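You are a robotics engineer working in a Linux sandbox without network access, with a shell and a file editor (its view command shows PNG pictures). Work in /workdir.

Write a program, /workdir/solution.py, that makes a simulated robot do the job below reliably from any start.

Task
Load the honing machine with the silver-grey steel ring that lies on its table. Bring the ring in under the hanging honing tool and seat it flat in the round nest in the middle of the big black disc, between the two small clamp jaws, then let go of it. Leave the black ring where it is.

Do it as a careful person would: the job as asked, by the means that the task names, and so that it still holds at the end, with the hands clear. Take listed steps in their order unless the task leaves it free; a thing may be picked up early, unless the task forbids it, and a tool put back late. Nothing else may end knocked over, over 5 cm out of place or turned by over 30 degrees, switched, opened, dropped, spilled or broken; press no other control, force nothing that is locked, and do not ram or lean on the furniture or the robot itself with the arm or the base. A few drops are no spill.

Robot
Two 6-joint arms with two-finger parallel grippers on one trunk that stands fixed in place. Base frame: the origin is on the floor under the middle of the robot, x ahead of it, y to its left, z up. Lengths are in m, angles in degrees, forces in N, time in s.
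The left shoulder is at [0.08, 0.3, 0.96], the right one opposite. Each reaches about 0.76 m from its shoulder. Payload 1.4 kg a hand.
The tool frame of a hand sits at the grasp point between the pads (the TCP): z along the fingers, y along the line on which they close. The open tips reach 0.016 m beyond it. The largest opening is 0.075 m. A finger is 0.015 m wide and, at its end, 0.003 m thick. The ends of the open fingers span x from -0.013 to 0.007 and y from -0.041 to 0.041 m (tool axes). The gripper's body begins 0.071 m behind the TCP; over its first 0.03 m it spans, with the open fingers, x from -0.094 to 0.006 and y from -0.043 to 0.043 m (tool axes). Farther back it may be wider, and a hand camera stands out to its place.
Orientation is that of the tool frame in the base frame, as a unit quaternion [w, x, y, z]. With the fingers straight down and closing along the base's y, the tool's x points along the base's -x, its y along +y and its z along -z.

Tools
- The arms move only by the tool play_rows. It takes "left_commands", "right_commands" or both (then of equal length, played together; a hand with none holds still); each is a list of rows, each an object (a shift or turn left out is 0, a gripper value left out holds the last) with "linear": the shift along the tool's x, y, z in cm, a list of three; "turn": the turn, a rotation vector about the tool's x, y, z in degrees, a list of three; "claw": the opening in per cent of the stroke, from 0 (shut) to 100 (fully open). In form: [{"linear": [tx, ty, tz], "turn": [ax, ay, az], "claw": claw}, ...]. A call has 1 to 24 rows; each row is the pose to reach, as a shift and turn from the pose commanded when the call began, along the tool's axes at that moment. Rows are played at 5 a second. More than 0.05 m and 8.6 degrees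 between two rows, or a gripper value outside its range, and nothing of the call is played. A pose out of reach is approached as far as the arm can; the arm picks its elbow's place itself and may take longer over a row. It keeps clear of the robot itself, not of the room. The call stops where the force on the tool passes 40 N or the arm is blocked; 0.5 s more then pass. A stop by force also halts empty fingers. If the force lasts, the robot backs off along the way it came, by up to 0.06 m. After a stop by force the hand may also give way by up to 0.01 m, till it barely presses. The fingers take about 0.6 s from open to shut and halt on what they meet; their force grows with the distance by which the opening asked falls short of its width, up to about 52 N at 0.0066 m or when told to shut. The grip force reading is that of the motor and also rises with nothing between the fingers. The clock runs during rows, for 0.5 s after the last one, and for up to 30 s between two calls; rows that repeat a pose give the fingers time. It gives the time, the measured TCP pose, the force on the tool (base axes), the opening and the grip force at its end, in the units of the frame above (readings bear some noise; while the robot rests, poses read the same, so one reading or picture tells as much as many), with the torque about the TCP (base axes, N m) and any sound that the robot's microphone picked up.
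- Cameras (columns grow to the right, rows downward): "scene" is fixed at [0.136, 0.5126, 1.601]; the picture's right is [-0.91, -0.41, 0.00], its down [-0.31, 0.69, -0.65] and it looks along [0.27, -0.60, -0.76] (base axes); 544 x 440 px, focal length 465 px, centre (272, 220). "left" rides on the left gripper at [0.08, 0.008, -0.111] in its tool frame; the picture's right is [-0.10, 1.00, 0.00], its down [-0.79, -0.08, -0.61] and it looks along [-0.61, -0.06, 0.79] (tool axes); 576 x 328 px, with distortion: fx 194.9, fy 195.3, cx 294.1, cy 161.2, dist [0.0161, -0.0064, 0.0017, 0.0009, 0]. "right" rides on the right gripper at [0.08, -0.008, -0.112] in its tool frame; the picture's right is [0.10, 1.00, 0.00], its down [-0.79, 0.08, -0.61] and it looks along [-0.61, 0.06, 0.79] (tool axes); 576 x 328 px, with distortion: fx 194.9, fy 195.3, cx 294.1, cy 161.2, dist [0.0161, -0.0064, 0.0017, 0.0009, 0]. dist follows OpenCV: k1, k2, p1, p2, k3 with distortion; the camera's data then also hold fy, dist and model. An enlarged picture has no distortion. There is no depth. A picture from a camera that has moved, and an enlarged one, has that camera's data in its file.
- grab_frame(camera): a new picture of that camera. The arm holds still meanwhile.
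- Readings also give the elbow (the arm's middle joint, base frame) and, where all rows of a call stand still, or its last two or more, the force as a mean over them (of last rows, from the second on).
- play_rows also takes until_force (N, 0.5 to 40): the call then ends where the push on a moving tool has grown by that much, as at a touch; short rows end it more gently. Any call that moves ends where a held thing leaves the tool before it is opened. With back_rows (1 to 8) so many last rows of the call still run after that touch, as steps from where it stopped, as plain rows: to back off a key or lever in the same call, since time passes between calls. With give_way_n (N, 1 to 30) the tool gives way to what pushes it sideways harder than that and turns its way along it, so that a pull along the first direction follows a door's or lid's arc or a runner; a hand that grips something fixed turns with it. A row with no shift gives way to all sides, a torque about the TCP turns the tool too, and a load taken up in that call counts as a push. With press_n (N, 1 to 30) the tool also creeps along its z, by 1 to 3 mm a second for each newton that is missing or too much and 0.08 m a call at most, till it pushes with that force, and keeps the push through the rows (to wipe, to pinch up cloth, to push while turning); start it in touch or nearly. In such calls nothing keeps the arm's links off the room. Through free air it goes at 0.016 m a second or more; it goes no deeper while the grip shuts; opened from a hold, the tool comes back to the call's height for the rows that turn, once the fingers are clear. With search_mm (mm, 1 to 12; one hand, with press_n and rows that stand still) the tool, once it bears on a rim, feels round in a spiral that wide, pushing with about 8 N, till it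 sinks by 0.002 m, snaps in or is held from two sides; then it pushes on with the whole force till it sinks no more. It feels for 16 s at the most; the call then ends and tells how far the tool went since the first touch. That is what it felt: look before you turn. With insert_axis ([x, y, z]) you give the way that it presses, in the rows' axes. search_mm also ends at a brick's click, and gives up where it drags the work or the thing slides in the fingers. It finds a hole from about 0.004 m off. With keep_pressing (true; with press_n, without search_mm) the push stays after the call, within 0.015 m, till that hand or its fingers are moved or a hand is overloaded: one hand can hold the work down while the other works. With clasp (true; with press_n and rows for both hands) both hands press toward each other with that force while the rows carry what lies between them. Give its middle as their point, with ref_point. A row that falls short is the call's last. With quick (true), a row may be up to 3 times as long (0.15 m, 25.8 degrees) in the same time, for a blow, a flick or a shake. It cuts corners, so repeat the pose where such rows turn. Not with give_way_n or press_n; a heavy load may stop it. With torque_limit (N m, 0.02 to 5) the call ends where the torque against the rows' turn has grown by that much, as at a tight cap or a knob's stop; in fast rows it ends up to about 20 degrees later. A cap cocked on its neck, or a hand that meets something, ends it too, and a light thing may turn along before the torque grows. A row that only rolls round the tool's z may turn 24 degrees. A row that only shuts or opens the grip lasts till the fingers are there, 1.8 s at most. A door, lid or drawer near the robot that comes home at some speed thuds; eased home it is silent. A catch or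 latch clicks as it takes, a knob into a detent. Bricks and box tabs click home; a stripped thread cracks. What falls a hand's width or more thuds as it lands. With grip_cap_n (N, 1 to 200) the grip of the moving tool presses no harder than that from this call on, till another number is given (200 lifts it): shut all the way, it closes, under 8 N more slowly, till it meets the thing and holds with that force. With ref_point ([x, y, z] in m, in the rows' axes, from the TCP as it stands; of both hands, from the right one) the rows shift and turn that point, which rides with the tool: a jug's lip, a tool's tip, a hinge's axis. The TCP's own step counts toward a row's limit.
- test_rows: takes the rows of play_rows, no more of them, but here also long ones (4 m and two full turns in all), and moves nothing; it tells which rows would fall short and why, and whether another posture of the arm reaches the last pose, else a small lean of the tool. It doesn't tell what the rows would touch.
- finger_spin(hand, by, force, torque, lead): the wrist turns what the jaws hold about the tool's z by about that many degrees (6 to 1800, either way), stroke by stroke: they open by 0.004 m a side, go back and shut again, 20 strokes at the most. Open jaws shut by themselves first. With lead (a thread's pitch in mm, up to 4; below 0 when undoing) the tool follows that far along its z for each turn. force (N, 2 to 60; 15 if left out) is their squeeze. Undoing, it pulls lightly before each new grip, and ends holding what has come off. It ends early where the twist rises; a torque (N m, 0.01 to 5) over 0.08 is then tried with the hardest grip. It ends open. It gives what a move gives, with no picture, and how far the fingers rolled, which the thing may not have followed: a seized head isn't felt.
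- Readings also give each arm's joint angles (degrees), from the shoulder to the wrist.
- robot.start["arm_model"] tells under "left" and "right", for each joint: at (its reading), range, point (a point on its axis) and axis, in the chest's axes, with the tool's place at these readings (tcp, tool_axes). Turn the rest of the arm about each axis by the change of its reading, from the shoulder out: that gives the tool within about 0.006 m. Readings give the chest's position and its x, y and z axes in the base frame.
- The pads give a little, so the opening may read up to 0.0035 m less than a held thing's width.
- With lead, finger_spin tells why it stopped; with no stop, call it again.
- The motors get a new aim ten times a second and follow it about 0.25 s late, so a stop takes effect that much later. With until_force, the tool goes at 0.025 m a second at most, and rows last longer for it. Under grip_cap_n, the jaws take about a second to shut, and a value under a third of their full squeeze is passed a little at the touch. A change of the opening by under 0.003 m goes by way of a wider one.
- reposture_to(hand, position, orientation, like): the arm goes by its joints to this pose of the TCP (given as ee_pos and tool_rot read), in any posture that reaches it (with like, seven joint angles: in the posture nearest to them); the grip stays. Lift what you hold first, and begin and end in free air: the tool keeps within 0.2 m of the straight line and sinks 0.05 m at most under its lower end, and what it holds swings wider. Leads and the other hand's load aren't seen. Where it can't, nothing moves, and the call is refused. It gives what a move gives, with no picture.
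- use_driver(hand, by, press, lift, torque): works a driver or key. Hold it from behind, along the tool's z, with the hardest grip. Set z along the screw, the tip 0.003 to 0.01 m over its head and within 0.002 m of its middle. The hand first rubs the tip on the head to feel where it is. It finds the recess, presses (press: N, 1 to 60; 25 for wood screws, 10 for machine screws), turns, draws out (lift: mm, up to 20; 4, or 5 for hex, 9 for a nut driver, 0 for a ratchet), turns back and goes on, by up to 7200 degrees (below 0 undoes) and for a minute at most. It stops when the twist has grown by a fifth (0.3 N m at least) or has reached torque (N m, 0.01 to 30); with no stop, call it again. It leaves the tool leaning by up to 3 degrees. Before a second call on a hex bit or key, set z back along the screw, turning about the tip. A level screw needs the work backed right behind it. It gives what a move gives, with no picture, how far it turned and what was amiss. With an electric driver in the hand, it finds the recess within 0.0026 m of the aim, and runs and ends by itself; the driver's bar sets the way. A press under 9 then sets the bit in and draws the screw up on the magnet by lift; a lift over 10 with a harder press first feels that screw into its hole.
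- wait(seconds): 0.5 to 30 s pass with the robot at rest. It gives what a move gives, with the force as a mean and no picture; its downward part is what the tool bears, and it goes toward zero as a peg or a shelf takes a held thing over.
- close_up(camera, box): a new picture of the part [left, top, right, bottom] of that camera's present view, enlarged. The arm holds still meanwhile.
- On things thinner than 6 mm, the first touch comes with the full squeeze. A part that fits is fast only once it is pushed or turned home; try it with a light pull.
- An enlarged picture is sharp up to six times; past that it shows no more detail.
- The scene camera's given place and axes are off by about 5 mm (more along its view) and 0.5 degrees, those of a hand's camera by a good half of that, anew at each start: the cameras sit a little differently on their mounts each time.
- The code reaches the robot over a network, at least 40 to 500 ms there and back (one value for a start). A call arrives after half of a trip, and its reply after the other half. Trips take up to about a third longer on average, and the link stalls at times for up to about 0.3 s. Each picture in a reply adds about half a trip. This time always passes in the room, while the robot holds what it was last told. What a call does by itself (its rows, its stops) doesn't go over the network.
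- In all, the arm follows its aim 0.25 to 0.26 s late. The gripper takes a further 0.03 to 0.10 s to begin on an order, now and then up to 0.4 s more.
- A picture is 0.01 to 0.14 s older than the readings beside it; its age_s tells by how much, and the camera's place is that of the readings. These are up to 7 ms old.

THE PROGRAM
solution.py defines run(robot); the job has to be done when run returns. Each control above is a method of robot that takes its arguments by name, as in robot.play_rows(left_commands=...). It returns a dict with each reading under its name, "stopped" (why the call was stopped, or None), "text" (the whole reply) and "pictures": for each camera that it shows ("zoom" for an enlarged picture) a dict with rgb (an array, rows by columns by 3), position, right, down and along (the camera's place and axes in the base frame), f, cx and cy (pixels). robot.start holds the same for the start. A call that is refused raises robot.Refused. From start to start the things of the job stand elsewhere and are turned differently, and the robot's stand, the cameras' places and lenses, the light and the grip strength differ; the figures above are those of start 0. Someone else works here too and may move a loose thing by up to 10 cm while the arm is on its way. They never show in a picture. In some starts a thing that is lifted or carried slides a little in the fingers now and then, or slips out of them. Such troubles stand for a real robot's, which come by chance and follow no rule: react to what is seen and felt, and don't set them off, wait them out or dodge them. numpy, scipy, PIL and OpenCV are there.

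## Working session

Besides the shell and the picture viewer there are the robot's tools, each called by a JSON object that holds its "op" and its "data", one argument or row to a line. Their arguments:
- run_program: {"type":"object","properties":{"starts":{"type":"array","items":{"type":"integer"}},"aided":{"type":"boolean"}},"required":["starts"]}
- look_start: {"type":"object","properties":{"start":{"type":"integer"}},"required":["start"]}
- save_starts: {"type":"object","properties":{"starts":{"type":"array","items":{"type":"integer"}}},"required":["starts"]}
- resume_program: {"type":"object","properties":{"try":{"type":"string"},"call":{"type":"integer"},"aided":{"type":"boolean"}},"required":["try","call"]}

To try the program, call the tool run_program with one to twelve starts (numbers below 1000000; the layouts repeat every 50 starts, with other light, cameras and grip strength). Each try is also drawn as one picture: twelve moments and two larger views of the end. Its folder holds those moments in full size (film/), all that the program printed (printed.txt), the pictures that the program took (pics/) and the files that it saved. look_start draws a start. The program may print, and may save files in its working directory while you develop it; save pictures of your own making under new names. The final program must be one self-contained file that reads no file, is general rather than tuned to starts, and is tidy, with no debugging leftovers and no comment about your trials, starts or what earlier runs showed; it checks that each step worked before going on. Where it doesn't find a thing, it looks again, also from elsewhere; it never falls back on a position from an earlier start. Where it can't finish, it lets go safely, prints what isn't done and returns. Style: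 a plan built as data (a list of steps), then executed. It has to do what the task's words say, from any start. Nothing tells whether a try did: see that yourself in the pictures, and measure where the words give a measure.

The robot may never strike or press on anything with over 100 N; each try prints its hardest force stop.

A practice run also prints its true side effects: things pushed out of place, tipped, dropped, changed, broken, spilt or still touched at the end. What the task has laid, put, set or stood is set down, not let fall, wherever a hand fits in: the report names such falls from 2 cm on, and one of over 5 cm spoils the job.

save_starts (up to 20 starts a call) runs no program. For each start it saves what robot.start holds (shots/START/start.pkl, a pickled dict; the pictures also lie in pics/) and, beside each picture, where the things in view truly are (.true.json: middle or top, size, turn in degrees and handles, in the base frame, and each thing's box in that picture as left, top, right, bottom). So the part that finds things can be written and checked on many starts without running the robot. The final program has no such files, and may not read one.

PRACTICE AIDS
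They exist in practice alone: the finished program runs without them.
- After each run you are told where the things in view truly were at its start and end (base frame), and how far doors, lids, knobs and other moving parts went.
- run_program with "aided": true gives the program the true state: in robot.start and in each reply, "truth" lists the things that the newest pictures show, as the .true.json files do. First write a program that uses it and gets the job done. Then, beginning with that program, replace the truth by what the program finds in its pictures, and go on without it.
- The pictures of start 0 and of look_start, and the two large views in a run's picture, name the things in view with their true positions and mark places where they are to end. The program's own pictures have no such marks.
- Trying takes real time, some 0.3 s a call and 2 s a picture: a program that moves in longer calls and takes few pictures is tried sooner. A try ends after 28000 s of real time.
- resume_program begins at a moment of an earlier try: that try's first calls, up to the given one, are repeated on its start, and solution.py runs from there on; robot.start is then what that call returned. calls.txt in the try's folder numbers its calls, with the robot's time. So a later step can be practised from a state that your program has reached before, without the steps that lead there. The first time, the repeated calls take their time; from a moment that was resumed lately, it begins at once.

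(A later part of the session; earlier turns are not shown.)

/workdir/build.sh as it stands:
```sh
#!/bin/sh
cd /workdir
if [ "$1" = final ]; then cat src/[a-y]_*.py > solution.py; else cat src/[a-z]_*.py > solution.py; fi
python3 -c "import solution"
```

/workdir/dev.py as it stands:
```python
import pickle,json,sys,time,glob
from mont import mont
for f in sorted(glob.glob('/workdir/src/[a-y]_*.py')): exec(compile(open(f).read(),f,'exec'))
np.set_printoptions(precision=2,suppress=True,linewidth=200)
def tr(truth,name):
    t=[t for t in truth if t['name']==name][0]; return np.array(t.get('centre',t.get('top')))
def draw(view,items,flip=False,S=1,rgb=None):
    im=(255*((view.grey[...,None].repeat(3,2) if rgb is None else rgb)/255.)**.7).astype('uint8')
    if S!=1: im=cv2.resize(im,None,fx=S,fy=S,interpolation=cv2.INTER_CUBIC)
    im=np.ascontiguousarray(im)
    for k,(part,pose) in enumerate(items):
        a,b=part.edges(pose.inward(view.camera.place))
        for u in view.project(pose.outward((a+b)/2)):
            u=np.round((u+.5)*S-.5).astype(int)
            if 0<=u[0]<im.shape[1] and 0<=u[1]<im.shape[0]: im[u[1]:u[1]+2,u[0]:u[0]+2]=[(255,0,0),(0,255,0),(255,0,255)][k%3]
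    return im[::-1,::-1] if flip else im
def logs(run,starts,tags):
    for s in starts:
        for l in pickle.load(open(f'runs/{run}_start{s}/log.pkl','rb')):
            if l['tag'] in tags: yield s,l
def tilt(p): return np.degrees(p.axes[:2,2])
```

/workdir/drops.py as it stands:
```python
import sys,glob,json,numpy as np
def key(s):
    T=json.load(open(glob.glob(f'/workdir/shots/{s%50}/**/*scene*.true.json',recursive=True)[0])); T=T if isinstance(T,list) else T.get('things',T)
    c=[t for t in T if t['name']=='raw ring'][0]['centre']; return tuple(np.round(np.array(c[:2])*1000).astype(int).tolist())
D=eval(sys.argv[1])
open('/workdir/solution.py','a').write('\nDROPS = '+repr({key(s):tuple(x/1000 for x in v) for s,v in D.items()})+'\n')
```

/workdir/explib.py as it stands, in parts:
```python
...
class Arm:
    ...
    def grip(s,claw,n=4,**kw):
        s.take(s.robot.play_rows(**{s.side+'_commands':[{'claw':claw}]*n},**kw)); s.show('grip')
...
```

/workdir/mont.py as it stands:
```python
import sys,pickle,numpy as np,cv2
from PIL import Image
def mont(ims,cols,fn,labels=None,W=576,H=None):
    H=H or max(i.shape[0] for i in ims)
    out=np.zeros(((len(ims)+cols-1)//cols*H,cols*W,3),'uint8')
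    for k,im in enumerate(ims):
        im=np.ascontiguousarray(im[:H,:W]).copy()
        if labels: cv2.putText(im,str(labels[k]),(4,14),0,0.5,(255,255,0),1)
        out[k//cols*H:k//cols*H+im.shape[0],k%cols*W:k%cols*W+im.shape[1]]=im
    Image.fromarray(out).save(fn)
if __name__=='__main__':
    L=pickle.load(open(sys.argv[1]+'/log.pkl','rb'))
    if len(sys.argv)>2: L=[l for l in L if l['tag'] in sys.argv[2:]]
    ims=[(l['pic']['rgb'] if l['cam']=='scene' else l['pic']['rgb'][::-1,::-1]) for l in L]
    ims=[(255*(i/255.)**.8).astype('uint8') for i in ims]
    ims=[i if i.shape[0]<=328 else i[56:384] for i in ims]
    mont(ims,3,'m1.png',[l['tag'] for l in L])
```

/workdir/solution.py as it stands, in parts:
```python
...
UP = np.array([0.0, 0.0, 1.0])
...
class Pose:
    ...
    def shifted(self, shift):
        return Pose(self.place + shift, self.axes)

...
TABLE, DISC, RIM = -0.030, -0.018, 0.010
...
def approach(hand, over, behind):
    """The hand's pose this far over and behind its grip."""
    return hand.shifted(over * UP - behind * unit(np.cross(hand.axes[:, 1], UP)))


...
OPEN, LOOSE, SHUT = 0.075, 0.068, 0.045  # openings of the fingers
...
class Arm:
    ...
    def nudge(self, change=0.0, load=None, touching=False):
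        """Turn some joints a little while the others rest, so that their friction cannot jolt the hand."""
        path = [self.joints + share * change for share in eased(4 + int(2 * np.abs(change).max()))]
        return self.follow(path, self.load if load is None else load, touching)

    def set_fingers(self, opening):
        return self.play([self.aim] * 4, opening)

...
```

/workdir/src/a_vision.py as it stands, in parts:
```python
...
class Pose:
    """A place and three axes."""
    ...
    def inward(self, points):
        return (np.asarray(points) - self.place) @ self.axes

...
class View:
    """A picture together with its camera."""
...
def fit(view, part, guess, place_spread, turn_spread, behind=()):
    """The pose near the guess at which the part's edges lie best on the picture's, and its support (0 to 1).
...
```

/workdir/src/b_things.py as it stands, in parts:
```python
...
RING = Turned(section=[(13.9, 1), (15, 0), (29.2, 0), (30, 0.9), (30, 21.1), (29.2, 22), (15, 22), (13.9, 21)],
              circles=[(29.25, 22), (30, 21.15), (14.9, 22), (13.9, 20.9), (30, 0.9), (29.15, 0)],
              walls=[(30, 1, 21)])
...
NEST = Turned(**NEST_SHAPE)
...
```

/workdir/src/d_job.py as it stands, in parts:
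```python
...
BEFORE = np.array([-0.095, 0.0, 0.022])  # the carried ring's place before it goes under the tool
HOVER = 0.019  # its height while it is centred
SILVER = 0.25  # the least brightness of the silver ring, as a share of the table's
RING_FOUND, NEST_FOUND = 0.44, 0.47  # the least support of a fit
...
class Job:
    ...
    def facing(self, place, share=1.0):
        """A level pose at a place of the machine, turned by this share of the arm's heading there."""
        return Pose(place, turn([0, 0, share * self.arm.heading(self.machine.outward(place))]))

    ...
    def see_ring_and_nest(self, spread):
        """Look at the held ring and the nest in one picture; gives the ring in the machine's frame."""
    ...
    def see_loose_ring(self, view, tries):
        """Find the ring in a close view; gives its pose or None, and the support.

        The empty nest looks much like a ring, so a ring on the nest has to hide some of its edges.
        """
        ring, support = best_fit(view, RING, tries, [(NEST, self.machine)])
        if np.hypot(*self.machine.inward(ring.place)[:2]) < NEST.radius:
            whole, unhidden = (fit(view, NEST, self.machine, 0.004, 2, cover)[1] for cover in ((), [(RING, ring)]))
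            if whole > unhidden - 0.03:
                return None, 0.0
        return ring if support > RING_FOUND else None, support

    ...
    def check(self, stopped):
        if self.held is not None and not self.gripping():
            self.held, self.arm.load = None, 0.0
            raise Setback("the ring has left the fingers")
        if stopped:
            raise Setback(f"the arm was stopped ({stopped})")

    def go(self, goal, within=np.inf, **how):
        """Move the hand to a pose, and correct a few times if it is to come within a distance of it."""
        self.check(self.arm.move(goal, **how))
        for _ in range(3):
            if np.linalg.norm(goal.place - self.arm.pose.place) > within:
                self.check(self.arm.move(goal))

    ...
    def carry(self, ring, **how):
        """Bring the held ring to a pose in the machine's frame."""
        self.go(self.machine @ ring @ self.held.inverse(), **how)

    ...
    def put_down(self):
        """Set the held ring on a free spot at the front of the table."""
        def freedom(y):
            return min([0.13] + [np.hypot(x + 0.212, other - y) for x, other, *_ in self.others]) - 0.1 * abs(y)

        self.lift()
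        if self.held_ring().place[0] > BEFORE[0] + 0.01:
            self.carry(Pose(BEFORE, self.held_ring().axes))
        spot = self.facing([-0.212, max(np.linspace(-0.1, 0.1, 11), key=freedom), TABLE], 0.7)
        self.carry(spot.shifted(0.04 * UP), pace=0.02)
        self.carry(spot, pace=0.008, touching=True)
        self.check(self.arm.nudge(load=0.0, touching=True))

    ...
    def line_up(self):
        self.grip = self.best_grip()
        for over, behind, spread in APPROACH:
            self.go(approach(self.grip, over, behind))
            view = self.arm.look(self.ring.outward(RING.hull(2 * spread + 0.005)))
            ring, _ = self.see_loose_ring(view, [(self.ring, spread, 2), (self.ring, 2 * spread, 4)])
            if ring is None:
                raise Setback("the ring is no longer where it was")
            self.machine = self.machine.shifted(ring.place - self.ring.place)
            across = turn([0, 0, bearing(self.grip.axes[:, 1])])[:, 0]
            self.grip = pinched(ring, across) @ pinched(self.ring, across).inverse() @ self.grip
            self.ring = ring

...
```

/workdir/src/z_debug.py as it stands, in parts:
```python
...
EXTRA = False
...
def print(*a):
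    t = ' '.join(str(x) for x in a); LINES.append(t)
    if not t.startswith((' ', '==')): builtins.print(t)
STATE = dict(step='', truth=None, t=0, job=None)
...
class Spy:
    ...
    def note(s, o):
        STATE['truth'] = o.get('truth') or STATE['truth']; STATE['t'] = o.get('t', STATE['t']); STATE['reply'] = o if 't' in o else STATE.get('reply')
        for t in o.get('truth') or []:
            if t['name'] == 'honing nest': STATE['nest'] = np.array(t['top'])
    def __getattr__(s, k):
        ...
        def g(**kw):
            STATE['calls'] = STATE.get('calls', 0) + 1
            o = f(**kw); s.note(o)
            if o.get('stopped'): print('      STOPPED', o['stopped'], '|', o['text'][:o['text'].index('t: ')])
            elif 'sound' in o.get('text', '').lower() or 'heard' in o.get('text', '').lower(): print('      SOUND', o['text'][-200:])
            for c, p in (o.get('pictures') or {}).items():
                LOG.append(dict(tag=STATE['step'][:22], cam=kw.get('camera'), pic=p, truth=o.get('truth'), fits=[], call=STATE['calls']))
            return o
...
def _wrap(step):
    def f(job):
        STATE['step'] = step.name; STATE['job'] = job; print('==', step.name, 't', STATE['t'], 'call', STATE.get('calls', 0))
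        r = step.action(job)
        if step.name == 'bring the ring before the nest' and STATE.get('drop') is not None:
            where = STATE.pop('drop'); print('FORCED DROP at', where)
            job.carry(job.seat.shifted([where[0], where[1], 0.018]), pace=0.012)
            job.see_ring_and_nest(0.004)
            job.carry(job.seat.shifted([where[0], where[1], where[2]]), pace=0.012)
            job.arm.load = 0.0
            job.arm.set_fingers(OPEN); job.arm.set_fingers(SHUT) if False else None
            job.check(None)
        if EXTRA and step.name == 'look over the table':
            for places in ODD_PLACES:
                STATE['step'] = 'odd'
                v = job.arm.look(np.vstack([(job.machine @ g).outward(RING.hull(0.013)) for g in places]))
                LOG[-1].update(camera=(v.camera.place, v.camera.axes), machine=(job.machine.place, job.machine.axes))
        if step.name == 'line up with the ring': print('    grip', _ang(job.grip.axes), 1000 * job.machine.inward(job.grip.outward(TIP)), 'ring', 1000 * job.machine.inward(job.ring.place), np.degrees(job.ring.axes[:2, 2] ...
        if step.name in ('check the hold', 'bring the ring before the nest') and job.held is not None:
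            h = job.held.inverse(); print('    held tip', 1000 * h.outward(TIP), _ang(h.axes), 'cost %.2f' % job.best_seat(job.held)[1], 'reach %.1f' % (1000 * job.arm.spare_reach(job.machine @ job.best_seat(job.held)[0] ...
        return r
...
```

```bash
cd /workdir && python3 - <<'E'
import glob,pickle,numpy as np
for d in sorted(glob.glob('runs/020_start*'),key=lambda d:int(d.split('start')[1])):
    L=pickle.load(open(d+'/log.pkl','rb')); out=[]
    for l in L:
        if l['tag'][:4] in('look','line','chec') and l['tag']!='check the hold':
            r=[f['sup'] for f in l['fits'] if f['name']=='RING']; n=[f['sup'] for f in l['fits'] if f['name']=='NEST']; nd=[f['sup'] for f in l['fits'] if f['name']=='NEST_ON_DISC']
            t=[t for t in l['truth'] or [] if t['name']=='raw ring']
            if nd: out.append(f"| ND{max(nd):.2f} true{np.round(1000*(np.array(t[0]['centre'])-[t for t in l['truth'] if t['name']=='honing nest'][0]['top'])).astype(int).tolist() if t else None} tilt {t[0].get('tilt') if t else ''}")
            elif r: out.append(f"{l['tag'][:2]} R{max(r):.2f}"+(f" ({n[-2]:.2f}/{n[-1]:.2f})" if len(n)>=2 else ''))
    print(d.split('start')[1],' '.join(out))
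E
```

```text
0 | ND0.67 true[-214, -90, -19] tilt 0 lo R0.58 li R0.66 li R0.59 | ND0.66 true[-95, 2, -7] tilt 0 lo R0.73 li R0.74 li R0.68 ch R0.71 (0.62/0.75)
1 | ND0.67 true[-191, -72, -19] tilt 0 lo R0.66 li R0.71 li R0.61 | ND0.59 true[-67, 1, 8] tilt 34 lo R0.51 lo R0.33 lo R0.72 li R0.76 li R0.77 | ND0.66 true[-204, 1, -19] tilt 0 lo R0.63 li R0.70 li R0.60 ch R0.78 (0.66/0.79)
2 | ND0.63 true[-202, -41, -19] tilt 0 lo R0.60 li R0.61 li R0.59 | ND0.54 true[-57, 11, 11] tilt 44 lo R0.30 lo R0.66 li R0.65 li R0.70 | ND0.62 true[-199, -6, -13] tilt 12 lo R0.63 li R0.66 li R0.58 ch R0.65 (0.61/0.72)
3 | ND0.66 true[-195, -87, -19] tilt 0 lo R0.62 li R0.62 li R0.62 | ND0.62 true[-36, 0, 21] tilt 0 lo R0.32 lo R0.68 (0.53/0.75) li R0.73 (0.42/0.76) li R0.65 (0.44/0.74) ch R0.73 (0.64/0.77)
4 | ND0.64 true[-204, -95, -19] tilt 0 lo R0.63 li R0.59 li R0.57 | ND0.63 true[-19, 1, 21] tilt 0 lo R0.32 lo R0.67 (0.58/0.76) li R0.70 (0.21/0.28) li R0.63 (0.46/0.70) ch R0.68 (0.61/0.74)
5 | ND0.68 true[-208, -82, -19] tilt 0 lo R0.62 li R0.66 li R0.65 | ND0.67 true[1, 0, 11] tilt 0 lo R0.31 lo R0.71 (0.66/0.77) ch R0.73 (0.65/0.77)
7 | ND0.67 true[-209, -98, -19] tilt 0 lo R0.63 li R0.64 li R0.56 | ND0.64 true[2, 0, 11] tilt 0 lo R0.35 lo R0.71 (0.64/0.75) ch R0.71 (0.62/0.74)
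8 | ND0.63 true[-213, -66, -19] tilt 0 lo R0.60 li R0.61 li R0.58 | ND0.63 true[2, 0, 11] tilt 0 lo R0.37 lo R0.71 (0.63/0.75) ch R0.75 (0.63/0.76)
9 | ND0.63 true[-208, -85, -19] tilt 0 lo R0.61 li R0.62 li R0.62 | ND0.63 true[-2, 0, 11] tilt 0 lo R0.28 lo R0.69 (0.60/0.72) ch R0.68 (0.60/0.72)
10 | ND0.66 true[-208, -77, -19] tilt 0 lo R0.58 li R0.65 li R0.62 | ND0.68 true[-1, -1, 11] tilt 0 lo R0.30 lo R0.63 (0.64/0.75) ch R0.71 (0.64/0.75)
12 | ND0.66 true[-209, -66, -19] tilt 0 lo R0.59 li R0.62 li R0.58 | ND0.57 true[-67, -17, 7] tilt 32 lo R0.28 lo R0.68 li R0.75 li R0.73 | ND0.66 true[-212, -1, -19] tilt 0 lo R0.60 li R0.63 li R0.61 ch R0.75 (0.63/0.75)
13 | ND0.66 true[-215, -47, -19] tilt 0 lo R0.60 li R0.61 li R0.59 | ND0.62 true[-21, 8, 21] tilt 0 lo R0.34 lo R0.66 (0.52/0.70) li R0.64 (0.45/0.68) li R0.61 (0.42/0.68) ch R0.68 (0.59/0.70)
```

View /workdir/runs/020_start2/film.png

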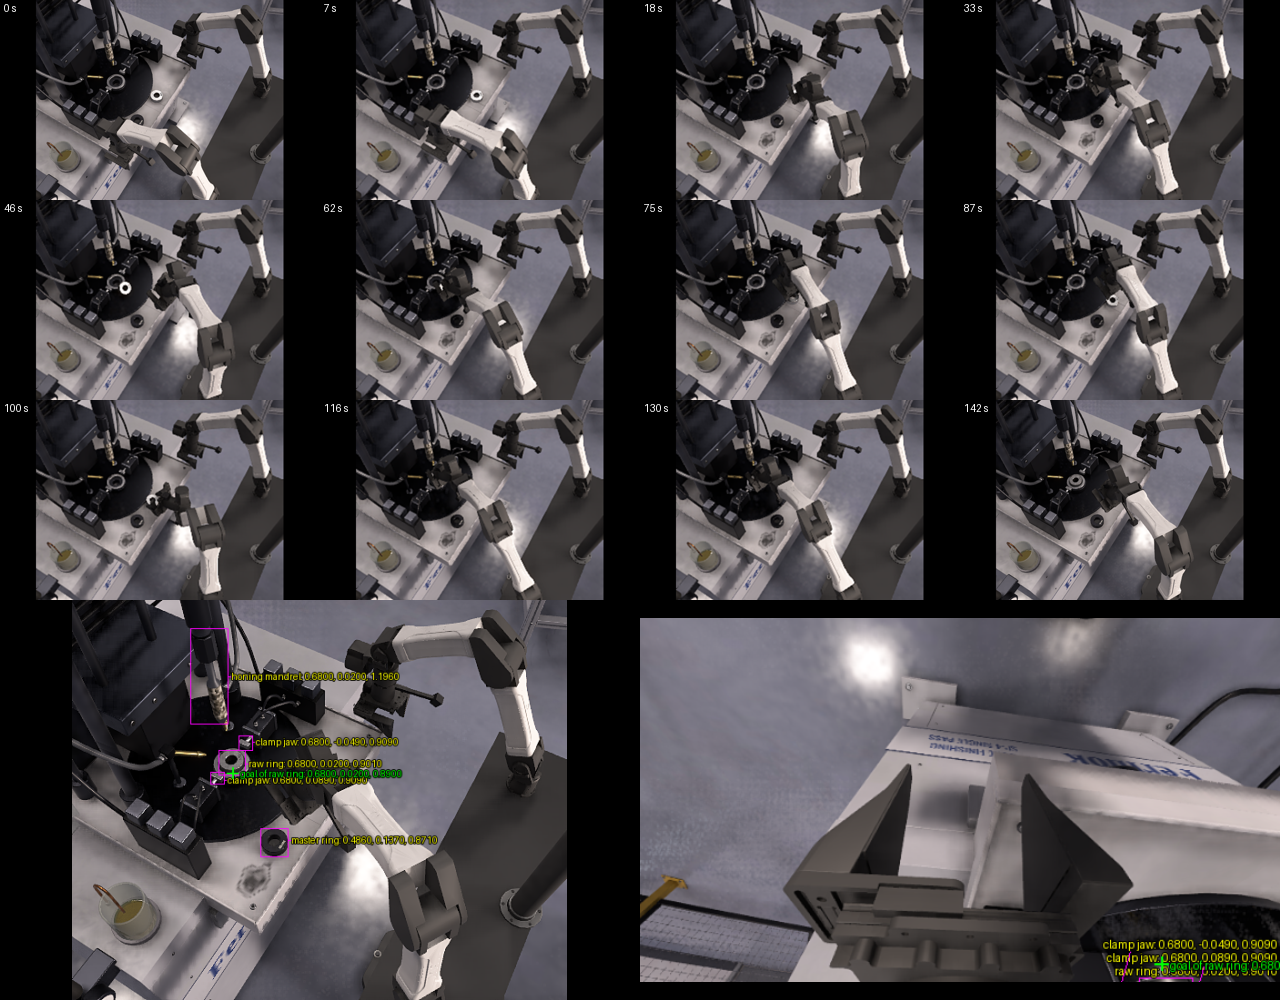

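```bash
cd /workdir && cat > t16.py <<'E'
from dev import *
R=pickle.load(open('fits.pkl','rb')); logs_={}
best={}
for r in R:
    if r['kind']=='phantom' and r['sup']>best.get(r['d'],{'sup':0})['sup']: best[r['d']]=r
for d,r in best.items():
    l=pickle.load(open(d+'/log.pkl','rb'))[r['k']]; v=View(l['pic']); v.camera=Pose(*r['camera']); m=Pose(*l['machine']); ring=Pose(*r['pose'])
    print(d,round(r['sup'],2),1000*m.inward(ring.place),[round(fit(v,NEST,m,0.004,2,c)[1],2) for c in ((),[(RING,ring)])])
mv=[];moved=[]
for d in sorted(glob.glob('runs/0[12][0-9]_start*')):
    try: L=pickle.load(open(d+'/log.pkl','rb'))
    except: continue
    if not isinstance(L,list) or not L or not isinstance(L[0],dict) or 'fits' not in L[0]: continue
    li=[l for l in L if l['tag'].startswith('line up')][:2]
    for k,l in enumerate(li):
        fs=[f for f in l['fits'] if f['name']=='RING']
        if fs:
            f=max(fs,key=lambda f:f['sup']); mv.append((k,1000*np.linalg.norm(f['pose'][0]-f['guess'][0])))
    try:
        if np.linalg.norm(tr(L[0]['truth'],'raw ring')-tr(li[1]['truth'],'raw ring'))>.002: moved.append(d)
    except Exception as e: pass
mv=np.array(mv); print([np.percentile(mv[mv[:,0]==k,1],[50,90,100]) for k in (0,1)],len(mv)//2,moved)
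E
python3 t16.py
```

```text
runs/019_start0 0.57 [ 12.46 -18.47   2.75] [0.75, 0.76]
runs/019_start11 0.54 [16.38 21.52  3.49] [0.72, 0.71]
runs/019_start20 0.53 [-4.05 22.3   8.16] [0.65, 0.65]
runs/019_start22 0.52 [15.82 20.61  1.56] [0.67, 0.67]
runs/019_start23 0.53 [13.16 21.33  5.56] [0.67, 0.66]
runs/019_start24 0.53 [-23.46  20.9   13.44] [0.67, 0.67]
runs/019_start25 0.56 [16.66 21.54  3.15] [0.77, 0.76]
runs/019_start27 0.57 [19.83 21.23  1.34] [0.8, 0.8]
runs/019_start28 0.58 [17.25 20.17  3.48] [0.78, 0.78]
runs/019_start29 0.58 [-2.1   4.82  4.4 ] [0.75, 0.74]
runs/019_start3 0.59 [ 16.65 -16.83  -0.54] [0.77, 0.78]
runs/019_start63 0.56 [13.27 21.24  2.28] [0.75, 0.74]
[array([ 4.49,  9.57, 12.13]), array([2.25, 2.98, 3.84])] 60 []
```

```bash
cd /workdir && python3 - <<'E'
p='src/d_job.py'; s=open(p).read()
s=s.replace("            if whole > unhidden - 0.03:\n","            if whole > max(NEST_FOUND, unhidden - 0.05):\n")
s=s.replace("            self.machine = self.machine.shifted(ring.place - self.ring.place)\n","""            drift = ring.place - self.ring.place
            if np.linalg.norm(drift) < 0.015:  # so little comes from the arm's readings, and holds for the nest too
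                self.machine = self.machine.shifted(drift)
""")
s=s.replace("return min([0.13] + [np.hypot(x + 0.212, other - y) for x, other, *_ in self.others]) - 0.1 * abs(y)","return min([0.15] + [np.hypot(x - SHELF, other - y) for x, other, *_ in self.others]) - 0.1 * y")
s=s.replace("spot = self.facing([-0.212, max(np.linspace(-0.1, 0.1, 11), key=freedom), TABLE], 0.7)","spot = self.facing([SHELF, max(np.linspace(-0.09, 0.09, 7), key=freedom), TABLE], 0.7)")
s=s.replace("HOVER = 0.019 ","SHELF = -0.206  # the x at which it is set down between the disc and the table's lip\nHOVER = 0.019 ")
s=s.replace("HOVER = 0.019  # its height while it is centred\n","")
s=s.replace("SHELF = -0.206 ","HOVER = 0.019  # its height while it is centred\nSHELF = -0.206 ")
open(p,'w').write(s)
p='src/z_debug.py'; s=open(p).read()
old=s[s.index("        if step.name == 'bring the ring before the nest' and STATE.get('drop')"):s.index("        if EXTRA and")]
s=s.replace(old,'''        kind, w = STATE.get('drop') or (None, None)
        if step.name == 'bring the ring before the nest' and kind == 'drop':
            STATE.pop('drop'); print('FORCED DROP at', w)
            job.carry(job.seat.shifted([w[0], w[1], 0.018]), pace=0.012)
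            job.see_ring_and_nest(0.004)
            job.carry(job.seat.shifted(w), pace=0.012)
            job.arm.load = 0.0; job.arm.set_fingers(OPEN); job.check(None)
        if step.name == 'check the hold' and kind in ('put', 'fall'):
            STATE.pop('drop'); print('FORCED', kind, w)
            spot = job.facing(w, 0.7)
            if kind == 'put':
                job.carry(spot.shifted(0.04 * UP)); job.carry(spot, pace=0.008, touching=True); job.arm.nudge(load=0.0, touching=True)
            else: job.carry(spot)
            job.arm.load = 0.0; job.arm.set_fingers(OPEN); job.check(None)
        if step.name == 'look over the table' and kind == 'stale':
            STATE.pop('drop'); print('FORCED STALE', w); job.ring = job.ring.shifted(w)
        if step.name == 'line up with the ring' and kind == 'late':
            STATE.pop('drop'); print('FORCED LATE', w); job.ring = job.ring.shifted(w); job.grip = job.grip.shifted(w)
            job.go(approach(job.grip, 0.048, 0.005))
''')
s=s.replace("""            o = f(**kw); s.note(o)
""","""            o = f(**kw); s.note(o)
            if kw.get('camera') == 'scene' and (STATE.get('drop') or [0])[0] == 'blind': o['pictures']['scene']['rgb'] = o['pictures']['scene']['rgb'] * 0 + 80; print('FORCED BLIND')
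""")
open(p,'w').write(s)
p='drops.py'; s=open(p).read()
s=s.replace("tuple(x/1000 for x in v)","(v[0],tuple(x/1000 for x in v[1:]))")
open(p,'w').write(s)
E
./build.sh && python3 drops.py "{0:('blind',),12:('blind',),2:('put',-200,-190,-30),5:('put',-150,-200,-30),9:('put',-225,-100,-30),10:('put',-210,45,-30),3:('put',-160,-190,-30),1:('stale',20,15,0),4:('stale',-10,35,0),7:('stale',0,70,0),8:('late',0,22,0),14:('late',-25,-5,0)}" && tail -1 solution.py
```

```text
DROPS = {(416, -120): ('blind', ()), (521, 4): ('blind', ()), (478, -21): ('put', (-0.2, -0.19, -0.03)), (472, -62): ('put', (-0.15, -0.2, -0.03)), (472, -65): ('put', (-0.225, -0.1, -0.03)), (472, -57): ('put', (-0.21, 0.045, -0.03)), (485, -117): ('put', (-0.16, -0.19, -0.03)), (439, -102): ('stale', (0.02, 0.015, 0.0)), (426, -125): ('stale', (-0.01, 0.035, 0.0)), (421, -128): ('stale', (0.0, 0.07, 0.0)), (467, -96): ('late', (0.0, 0.022, 0.0)), (456, 31): ('late', (-0.025, -0.005, 0.0))}
```

{"op": "run_program", "data": {
  "starts": [0,12,2,5,9,10,3,1,4,7,8,14],
  "aided": true
}}

```text
start 0: the program ran to its end; ended at 307 s after 204 calls; force stops 1, the hardest at 43 N; side effects: none; picture: runs/021_start0/film.png
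truly, at the start (base frame, m): raw ring middle [0.416, -0.12, 0.871], turned -159.0 degrees; honing nest top [0.63, -0.03, 0.89], turned -90.0 degrees; master ring middle [0.46, 0.12, 0.871], turned -90.0 degrees; clamp jaw middle [0.63, -0.099, 0.909], slid to -0.0 (shut 0.0, open 0.022); clamp jaw middle [0.63, 0.039, 0.909], slid to -0.0 (shut 0.0, open 0.022)
truly, at the end (base frame, m): raw ring middle [0.427, -0.128, 0.871], turned -155.0 degrees; honing nest top [0.63, -0.03, 0.89], turned -90.0 degrees; clamp jaw middle [0.63, -0.099, 0.909], slid to -0.0 (shut 0.0, open 0.022); master ring middle [0.46, 0.12, 0.871], turned -90.0 degrees; clamp jaw middle [0.63, 0.039, 0.909], slid to -0.0 (shut 0.0, open 0.022); honing mandrel middle [0.63, -0.03, 1.196], turned to 0.0 degrees (shut 0.0, open 360.0)
truly, parts that move: clamp jaw slides from 0 (shut) to 22 (open) mm: -0 at the start, -0 to -0 on the way, -0 at the end; honing mandrel turns from 0 (shut) to 360 (open) degrees: 0 at the start, 0 to 0 on the way, 0 at the end
FORCED BLIND
line up with the ring: the ring is no longer where it was
free the hand: the arm was stopped (stopped in row 3 (right hand): the force on the tool passed its limit at 43 N (the readings are from after the stop); the commanded pose is now the measured one)
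lower the ring into the nest: the ring has not gone into the nest
lower the ring into the nest: the ring has not gone into the nest
lower the ring into the nest: the ring has not gone into the nest
lower the ring into the nest: the ring has not gone into the nest
lower the ring into the nest: the ring has not gone into the nest
lower the ring into the nest: the ring has not gone into the nest
Not done: lower the ring into the nest; let go; check the seat; withdraw

start 12: the program ran to its end; ended at 82 s after 43 calls; force stops 1, the hardest at 40 N; side effects: none; picture: runs/021_start12/film.png
truly, at the start (base frame, m): raw ring middle [0.521, 0.004, 0.871], turned -40.0 degrees; honing nest top [0.73, 0.07, 0.89], turned -90.0 degrees; master ring middle [0.56, 0.226, 0.871], turned -90.0 degrees; clamp jaw middle [0.73, 0.139, 0.909], slid to -0.0 (shut 0.0, open 0.022); clamp jaw middle [0.73, 0.001, 0.909], slid to -0.0 (shut 0.0, open 0.022)
truly, at the end (base frame, m): raw ring middle [0.728, 0.07, 0.901], turned -23.0 degrees; honing nest top [0.73, 0.07, 0.89], turned -90.0 degrees; master ring middle [0.56, 0.226, 0.871], turned -90.0 degrees; clamp jaw middle [0.73, 0.139, 0.909], slid to -0.0 (shut 0.0, open 0.022); clamp jaw middle [0.73, 0.001, 0.909], slid to -0.0 (shut 0.0, open 0.022); honing mandrel middle [0.73, 0.07, 1.196], turned to 0.0 degrees (shut 0.0, open 360.0)
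truly, parts that move: clamp jaw slides from 0 (shut) to 22 (open) mm: -0 at the start, -0 to -0 on the way, -0 at the end; honing mandrel turns from 0 (shut) to 360 (open) degrees: 0 at the start, 0 to 0 on the way, 0 at the end
FORCED BLIND
line up with the ring: the arm was stopped (stopped in row 6 (left hand): the force on the tool passed its limit at 40 N (the readings are from after the stop); the commanded pose is now the measured one)
Done: the ring lies flat in the nest.

start 2: the program ran to its end; ended at 99 s after 49 calls; force stops 0; side effects: none; picture: runs/021_start2/film.png
truly, at the start (base frame, m): raw ring middle [0.478, -0.021, 0.871], turned -47.0 degrees; honing nest top [0.68, 0.02, 0.89], turned -90.0 degrees; master ring middle [0.486, 0.137, 0.871], turned -90.0 degrees; clamp jaw middle [0.68, 0.089, 0.909], slid to -0.0 (shut 0.0, open 0.022); clamp jaw middle [0.68, -0.049, 0.909], slid to -0.0 (shut 0.0, open 0.022)
truly, at the end (base frame, m): raw ring middle [0.68, 0.02, 0.901], turned -24.0 degrees; honing nest top [0.68, 0.02, 0.89], turned -90.0 degrees; master ring middle [0.486, 0.137, 0.871], turned -90.0 degrees; clamp jaw middle [0.68, 0.089, 0.909], slid to -0.0 (shut 0.0, open 0.022); clamp jaw middle [0.68, -0.049, 0.909], slid to -0.0 (shut 0.0, open 0.022); honing mandrel middle [0.68, 0.02, 1.196], turned to 0.0 degrees (shut 0.0, open 360.0)
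truly, parts that move: clamp jaw slides from 0 (shut) to 22 (open) mm: -0 at the start, -0 to -0 on the way, -0 at the end; honing mandrel turns from 0 (shut) to 360 (open) degrees: 0 at the start, 0 to 0 on the way, 0 at the end
FORCED put (-0.2, -0.19, -0.03)
check the hold: the ring has left the fingers
Done: the ring lies flat in the nest.

start 5: the program ran to its end; ended at 93 s after 49 calls; force stops 0; side effects: none; picture: runs/021_start5/film.png
truly, at the start (base frame, m): raw ring middle [0.472, -0.062, 0.871], turned 150.0 degrees; honing nest top [0.68, 0.02, 0.89], turned -90.0 degrees; master ring middle [0.479, 0.137, 0.871], turned -90.0 degrees; clamp jaw middle [0.68, 0.089, 0.909], slid to -0.0 (shut 0.0, open 0.022); clamp jaw middle [0.68, -0.049, 0.909], slid to -0.0 (shut 0.0, open 0.022)
truly, at the end (base frame, m): raw ring middle [0.68, 0.019, 0.901], turned 157.0 degrees; honing nest top [0.68, 0.02, 0.89], turned -90.0 degrees; master ring middle [0.479, 0.137, 0.871], turned -90.0 degrees; clamp jaw middle [0.68, 0.089, 0.909], slid to -0.0 (shut 0.0, open 0.022); clamp jaw middle [0.68, -0.049, 0.909], slid to -0.0 (shut 0.0, open 0.022); honing mandrel middle [0.68, 0.02, 1.196], turned to 0.0 degrees (shut 0.0, open 360.0)
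truly, parts that move: clamp jaw slides from 0 (shut) to 22 (open) mm: -0 at the start, -0 to -0 on the way, -0 at the end; honing mandrel turns from 0 (shut) to 360 (open) degrees: 0 at the start, 0 to 0 on the way, 0 at the end
FORCED put (-0.15, -0.2, -0.03)
check the hold: the ring has left the fingers
Done: the ring lies flat in the nest.

start 9: the program ran to its end; ended at 84 s after 47 calls; force stops 0; side effects: none; picture: runs/021_start9/film.png
truly, at the start (base frame, m): raw ring middle [0.472, -0.065, 0.871], turned 138.0 degrees; honing nest top [0.68, 0.02, 0.89], turned -90.0 degrees; master ring middle [0.51, 0.154, 0.871], turned -90.0 degrees; clamp jaw middle [0.68, 0.089, 0.909], slid to -0.0 (shut 0.0, open 0.022); clamp jaw middle [0.68, -0.049, 0.909], slid to -0.0 (shut 0.0, open 0.022)
truly, at the end (base frame, m): raw ring middle [0.678, 0.021, 0.901], turned 154.0 degrees; honing nest top [0.68, 0.02, 0.89], turned -90.0 degrees; master ring middle [0.51, 0.154, 0.871], turned -90.0 degrees; clamp jaw middle [0.68, 0.089, 0.909], slid to -0.0 (shut 0.0, open 0.022); clamp jaw middle [0.68, -0.049, 0.909], slid to -0.0 (shut 0.0, open 0.022); honing mandrel middle [0.68, 0.02, 1.196], turned to 0.0 degrees (shut 0.0, open 360.0)
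truly, parts that move: clamp jaw slides from 0 (shut) to 22 (open) mm: -0 at the start, -0 to -0 on the way, -0 at the end; honing mandrel turns from 0 (shut) to 360 (open) degrees: 0 at the start, 0 to 0 on the way, 0 at the end
FORCED put (-0.225, -0.1, -0.03)
check the hold: the ring has left the fingers
Done: the ring lies flat in the nest.

start 10: the program ran to its end; ended at 97 s after 48 calls; force stops 0; side effects: none; picture: runs/021_start10/film.png
truly, at the start (base frame, m): raw ring middle [0.472, -0.057, 0.871], turned -65.0 degrees; honing nest top [0.68, 0.02, 0.89], turned -90.0 degrees; master ring middle [0.474, 0.137, 0.871], turned -90.0 degrees; clamp jaw middle [0.68, 0.089, 0.909], slid to -0.0 (shut 0.0, open 0.022); clamp jaw middle [0.68, -0.049, 0.909], slid to -0.0 (shut 0.0, open 0.022)
truly, at the end (base frame, m): raw ring middle [0.68, 0.021, 0.901], turned -77.0 degrees; honing nest top [0.68, 0.02, 0.89], turned -90.0 degrees; master ring middle [0.475, 0.138, 0.871], turned -89.0 degrees; clamp jaw middle [0.68, 0.089, 0.909], slid to -0.0 (shut 0.0, open 0.022); clamp jaw middle [0.68, -0.049, 0.909], slid to -0.0 (shut 0.0, open 0.022); honing mandrel middle [0.68, 0.02, 1.196], turned to 0.0 degrees (shut 0.0, open 360.0)
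truly, parts that move: clamp jaw slides from 0 (shut) to 22 (open) mm: -0 at the start, -0 to -0 on the way, -0 at the end; honing mandrel turns from 0 (shut) to 360 (open) degrees: 0 at the start, 0 to 0 on the way, 0 at the end
FORCED put (-0.21, 0.045, -0.03)
check the hold: the ring has left the fingers
Done: the ring lies flat in the nest.

start 3: the program ran to its end; ended at 98 s after 51 calls; force stops 0; side effects: none; picture: runs/021_start3/film.png
truly, at the start (base frame, m): raw ring middle [0.485, -0.117, 0.871], turned 38.0 degrees; honing nest top [0.68, -0.03, 0.89], turned -90.0 degrees; master ring middle [0.488, 0.087, 0.871], turned -90.0 degrees; clamp jaw middle [0.68, -0.099, 0.909], slid to -0.0 (shut 0.0, open 0.022); clamp jaw middle [0.68, 0.039, 0.909], slid to -0.0 (shut 0.0, open 0.022)
truly, at the end (base frame, m): raw ring middle [0.678, -0.031, 0.901], turned 33.0 degrees; honing nest top [0.68, -0.03, 0.89], turned -90.0 degrees; master ring middle [0.488, 0.087, 0.871], turned -90.0 degrees; clamp jaw middle [0.68, -0.099, 0.909], slid to -0.0 (shut 0.0, open 0.022); clamp jaw middle [0.68, 0.039, 0.909], slid to -0.0 (shut 0.0, open 0.022); honing mandrel middle [0.68, -0.03, 1.196], turned to 0.0 degrees (shut 0.0, open 360.0)
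truly, parts that move: clamp jaw slides from 0 (shut) to 22 (open) mm: -0 at the start, -0 to -0 on the way, -0 at the end; honing mandrel turns from 0 (shut) to 360 (open) degrees: 0 at the start, 0 to 0 on the way, 0 at the end
FORCED put (-0.16, -0.19, -0.03)
check the hold: the ring has left the fingers
Done: the ring lies flat in the nest.

start 1: the program ran to its end; ended at 63 s after 37 calls; force stops 0; side effects: none; picture: runs/021_start1/film.png
truly, at the start (base frame, m): raw ring middle [0.439, -0.102, 0.871], turned -89.0 degrees; honing nest top [0.63, -0.03, 0.89], turned -90.0 degrees; master ring middle [0.46, 0.128, 0.871], turned -90.0 degrees; clamp jaw middle [0.63, -0.099, 0.909], slid to -0.0 (shut 0.0, open 0.022); clamp jaw middle [0.63, 0.039, 0.909], slid to -0.0 (shut 0.0, open 0.022)
truly, at the end (base frame, m): raw ring middle [0.631, -0.031, 0.901], turned -96.0 degrees; honing nest top [0.63, -0.03, 0.89], turned -90.0 degrees; master ring middle [0.46, 0.128, 0.871], turned -90.0 degrees; clamp jaw middle [0.63, -0.099, 0.909], slid to -0.0 (shut 0.0, open 0.022); clamp jaw middle [0.63, 0.039, 0.909], slid to -0.0 (shut 0.0, open 0.022); honing mandrel middle [0.63, -0.03, 1.196], turned to 0.0 degrees (shut 0.0, open 360.0)
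truly, parts that move: clamp jaw slides from 0 (shut) to 22 (open) mm: -0 at the start, -0 to -0 on the way, -0 at the end; honing mandrel turns from 0 (shut) to 360 (open) degrees: 0 at the start, 0 to 0 on the way, 0 at the end
FORCED STALE (0.02, 0.015, 0.0)
line up with the ring: the ring is no longer where it was
Done: the ring lies flat in the nest.

start 4: the program ran to its end; ended at 83 s after 41 calls; force stops 0; side effects: none; picture: runs/021_start4/film.png
truly, at the start (base frame, m): raw ring middle [0.426, -0.125, 0.871], turned 7.0 degrees; honing nest top [0.63, -0.03, 0.89], turned -90.0 degrees; master ring middle [0.46, 0.116, 0.871], turned -90.0 degrees; clamp jaw middle [0.63, -0.099, 0.909], slid to -0.0 (shut 0.0, open 0.022); clamp jaw middle [0.63, 0.039, 0.909], slid to -0.0 (shut 0.0, open 0.022)
truly, at the end (base frame, m): raw ring middle [0.628, -0.03, 0.901], turned 0.0 degrees; honing nest top [0.63, -0.03, 0.89], turned -90.0 degrees; master ring middle [0.46, 0.116, 0.871], turned -90.0 degrees; clamp jaw middle [0.63, -0.099, 0.909], slid to -0.0 (shut 0.0, open 0.022); clamp jaw middle [0.63, 0.039, 0.909], slid to -0.0 (shut 0.0, open 0.022); honing mandrel middle [0.63, -0.03, 1.196], turned to 0.0 degrees (shut 0.0, open 360.0)
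truly, parts that move: clamp jaw slides from 0 (shut) to 22 (open) mm: -0 at the start, -0 to -0 on the way, -0 at the end; honing mandrel turns from 0 (shut) to 360 (open) degrees: 0 at the start, 0 to 0 on the way, 0 at the end
FORCED STALE (-0.01, 0.035, 0.0)
line up with the ring: the ring is no longer where it was
Done: the ring lies flat in the nest.

start 7: the program ran to its end; ended at 66 s after 37 calls; force stops 0; side effects: none; picture: runs/021_start7/film.png
truly, at the start (base frame, m): raw ring middle [0.421, -0.128, 0.871], turned 87.0 degrees; honing nest top [0.63, -0.03, 0.89], turned -90.0 degrees; master ring middle [0.444, 0.087, 0.871], turned -90.0 degrees; clamp jaw middle [0.63, -0.099, 0.909], slid to -0.0 (shut 0.0, open 0.022); clamp jaw middle [0.63, 0.039, 0.909], slid to -0.0 (shut 0.0, open 0.022)
truly, at the end (base frame, m): raw ring middle [0.629, -0.03, 0.901], turned 80.0 degrees; honing nest top [0.63, -0.03, 0.89], turned -90.0 degrees; master ring middle [0.444, 0.087, 0.871], turned -90.0 degrees; clamp jaw middle [0.63, -0.099, 0.909], slid to -0.0 (shut 0.0, open 0.022); clamp jaw middle [0.63, 0.039, 0.909], slid to -0.0 (shut 0.0, open 0.022); honing mandrel middle [0.63, -0.03, 1.196], turned to 0.0 degrees (shut 0.0, open 360.0)
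truly, parts that move: clamp jaw slides from 0 (shut) to 22 (open) mm: -0 at the start, -0 to -0 on the way, -0 at the end; honing mandrel turns from 0 (shut) to 360 (open) degrees: 0 at the start, 0 to 0 on the way, 0 at the end
FORCED STALE (0.0, 0.07, 0.0)
line up with the ring: the ring is no longer where it was
Done: the ring lies flat in the nest.

start 8: the program ran to its end; ended at 86 s after 49 calls; force stops 0; side effects: none; picture: runs/021_start8/film.png
truly, at the start (base frame, m): raw ring middle [0.467, -0.096, 0.871], turned -90.0 degrees; honing nest top [0.68, -0.03, 0.89], turned -90.0 degrees; master ring middle [0.51, 0.087, 0.871], turned -90.0 degrees; clamp jaw middle [0.68, -0.099, 0.909], slid to -0.0 (shut 0.0, open 0.022); clamp jaw middle [0.68, 0.039, 0.909], slid to -0.0 (shut 0.0, open 0.022)
truly, at the end (base frame, m): raw ring middle [0.68, -0.03, 0.901], turned -97.0 degrees; honing nest top [0.68, -0.03, 0.89], turned -90.0 degrees; master ring middle [0.51, 0.087, 0.871], turned -90.0 degrees; clamp jaw middle [0.68, -0.099, 0.909], slid to -0.0 (shut 0.0, open 0.022); clamp jaw middle [0.68, 0.039, 0.909], slid to -0.0 (shut 0.0, open 0.022); honing mandrel middle [0.68, -0.03, 1.196], turned to 0.0 degrees (shut 0.0, open 360.0)
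truly, parts that move: clamp jaw slides from 0 (shut) to 22 (open) mm: -0 at the start, -0 to -0 on the way, -0 at the end; honing mandrel turns from 0 (shut) to 360 (open) degrees: 0 at the start, 0 to 0 on the way, 0 at the end
FORCED LATE (0.0, 0.022, 0.0)
grip the ring: the fingers missed the ring
Done: the ring lies flat in the nest.

start 14: the program ran to its end; ended at 96 s after 46 calls; force stops 0; side effects: none; picture: runs/021_start14/film.png
truly, at the start (base frame, m): raw ring middle [0.456, 0.031, 0.871], turned -86.0 degrees; honing nest top [0.68, 0.07, 0.89], turned -90.0 degrees; master ring middle [0.473, 0.187, 0.871], turned -90.0 degrees; clamp jaw middle [0.68, 0.139, 0.909], slid to -0.0 (shut 0.0, open 0.022); clamp jaw middle [0.68, 0.001, 0.909], slid to -0.0 (shut 0.0, open 0.022)
truly, at the end (base frame, m): raw ring middle [0.679, 0.07, 0.901], turned -71.0 degrees; honing nest top [0.68, 0.07, 0.89], turned -90.0 degrees; master ring middle [0.473, 0.187, 0.871], turned -90.0 degrees; clamp jaw middle [0.68, 0.139, 0.909], slid to -0.0 (shut 0.0, open 0.022); clamp jaw middle [0.68, 0.001, 0.909], slid to -0.0 (shut 0.0, open 0.022); honing mandrel middle [0.68, 0.07, 1.196], turned to 0.0 degrees (shut 0.0, open 360.0)
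truly, parts that move: clamp jaw slides from 0 (shut) to 22 (open) mm: -0 at the start, -0 to -0 on the way, -0 at the end; honing mandrel turns from 0 (shut) to 360 (open) degrees: 0 at the start, 0 to 0 on the way, 0 at the end
FORCED LATE (-0.025, -0.005, 0.0)
grip the ring: the fingers missed the ring
Done: the ring lies flat in the nest.
```

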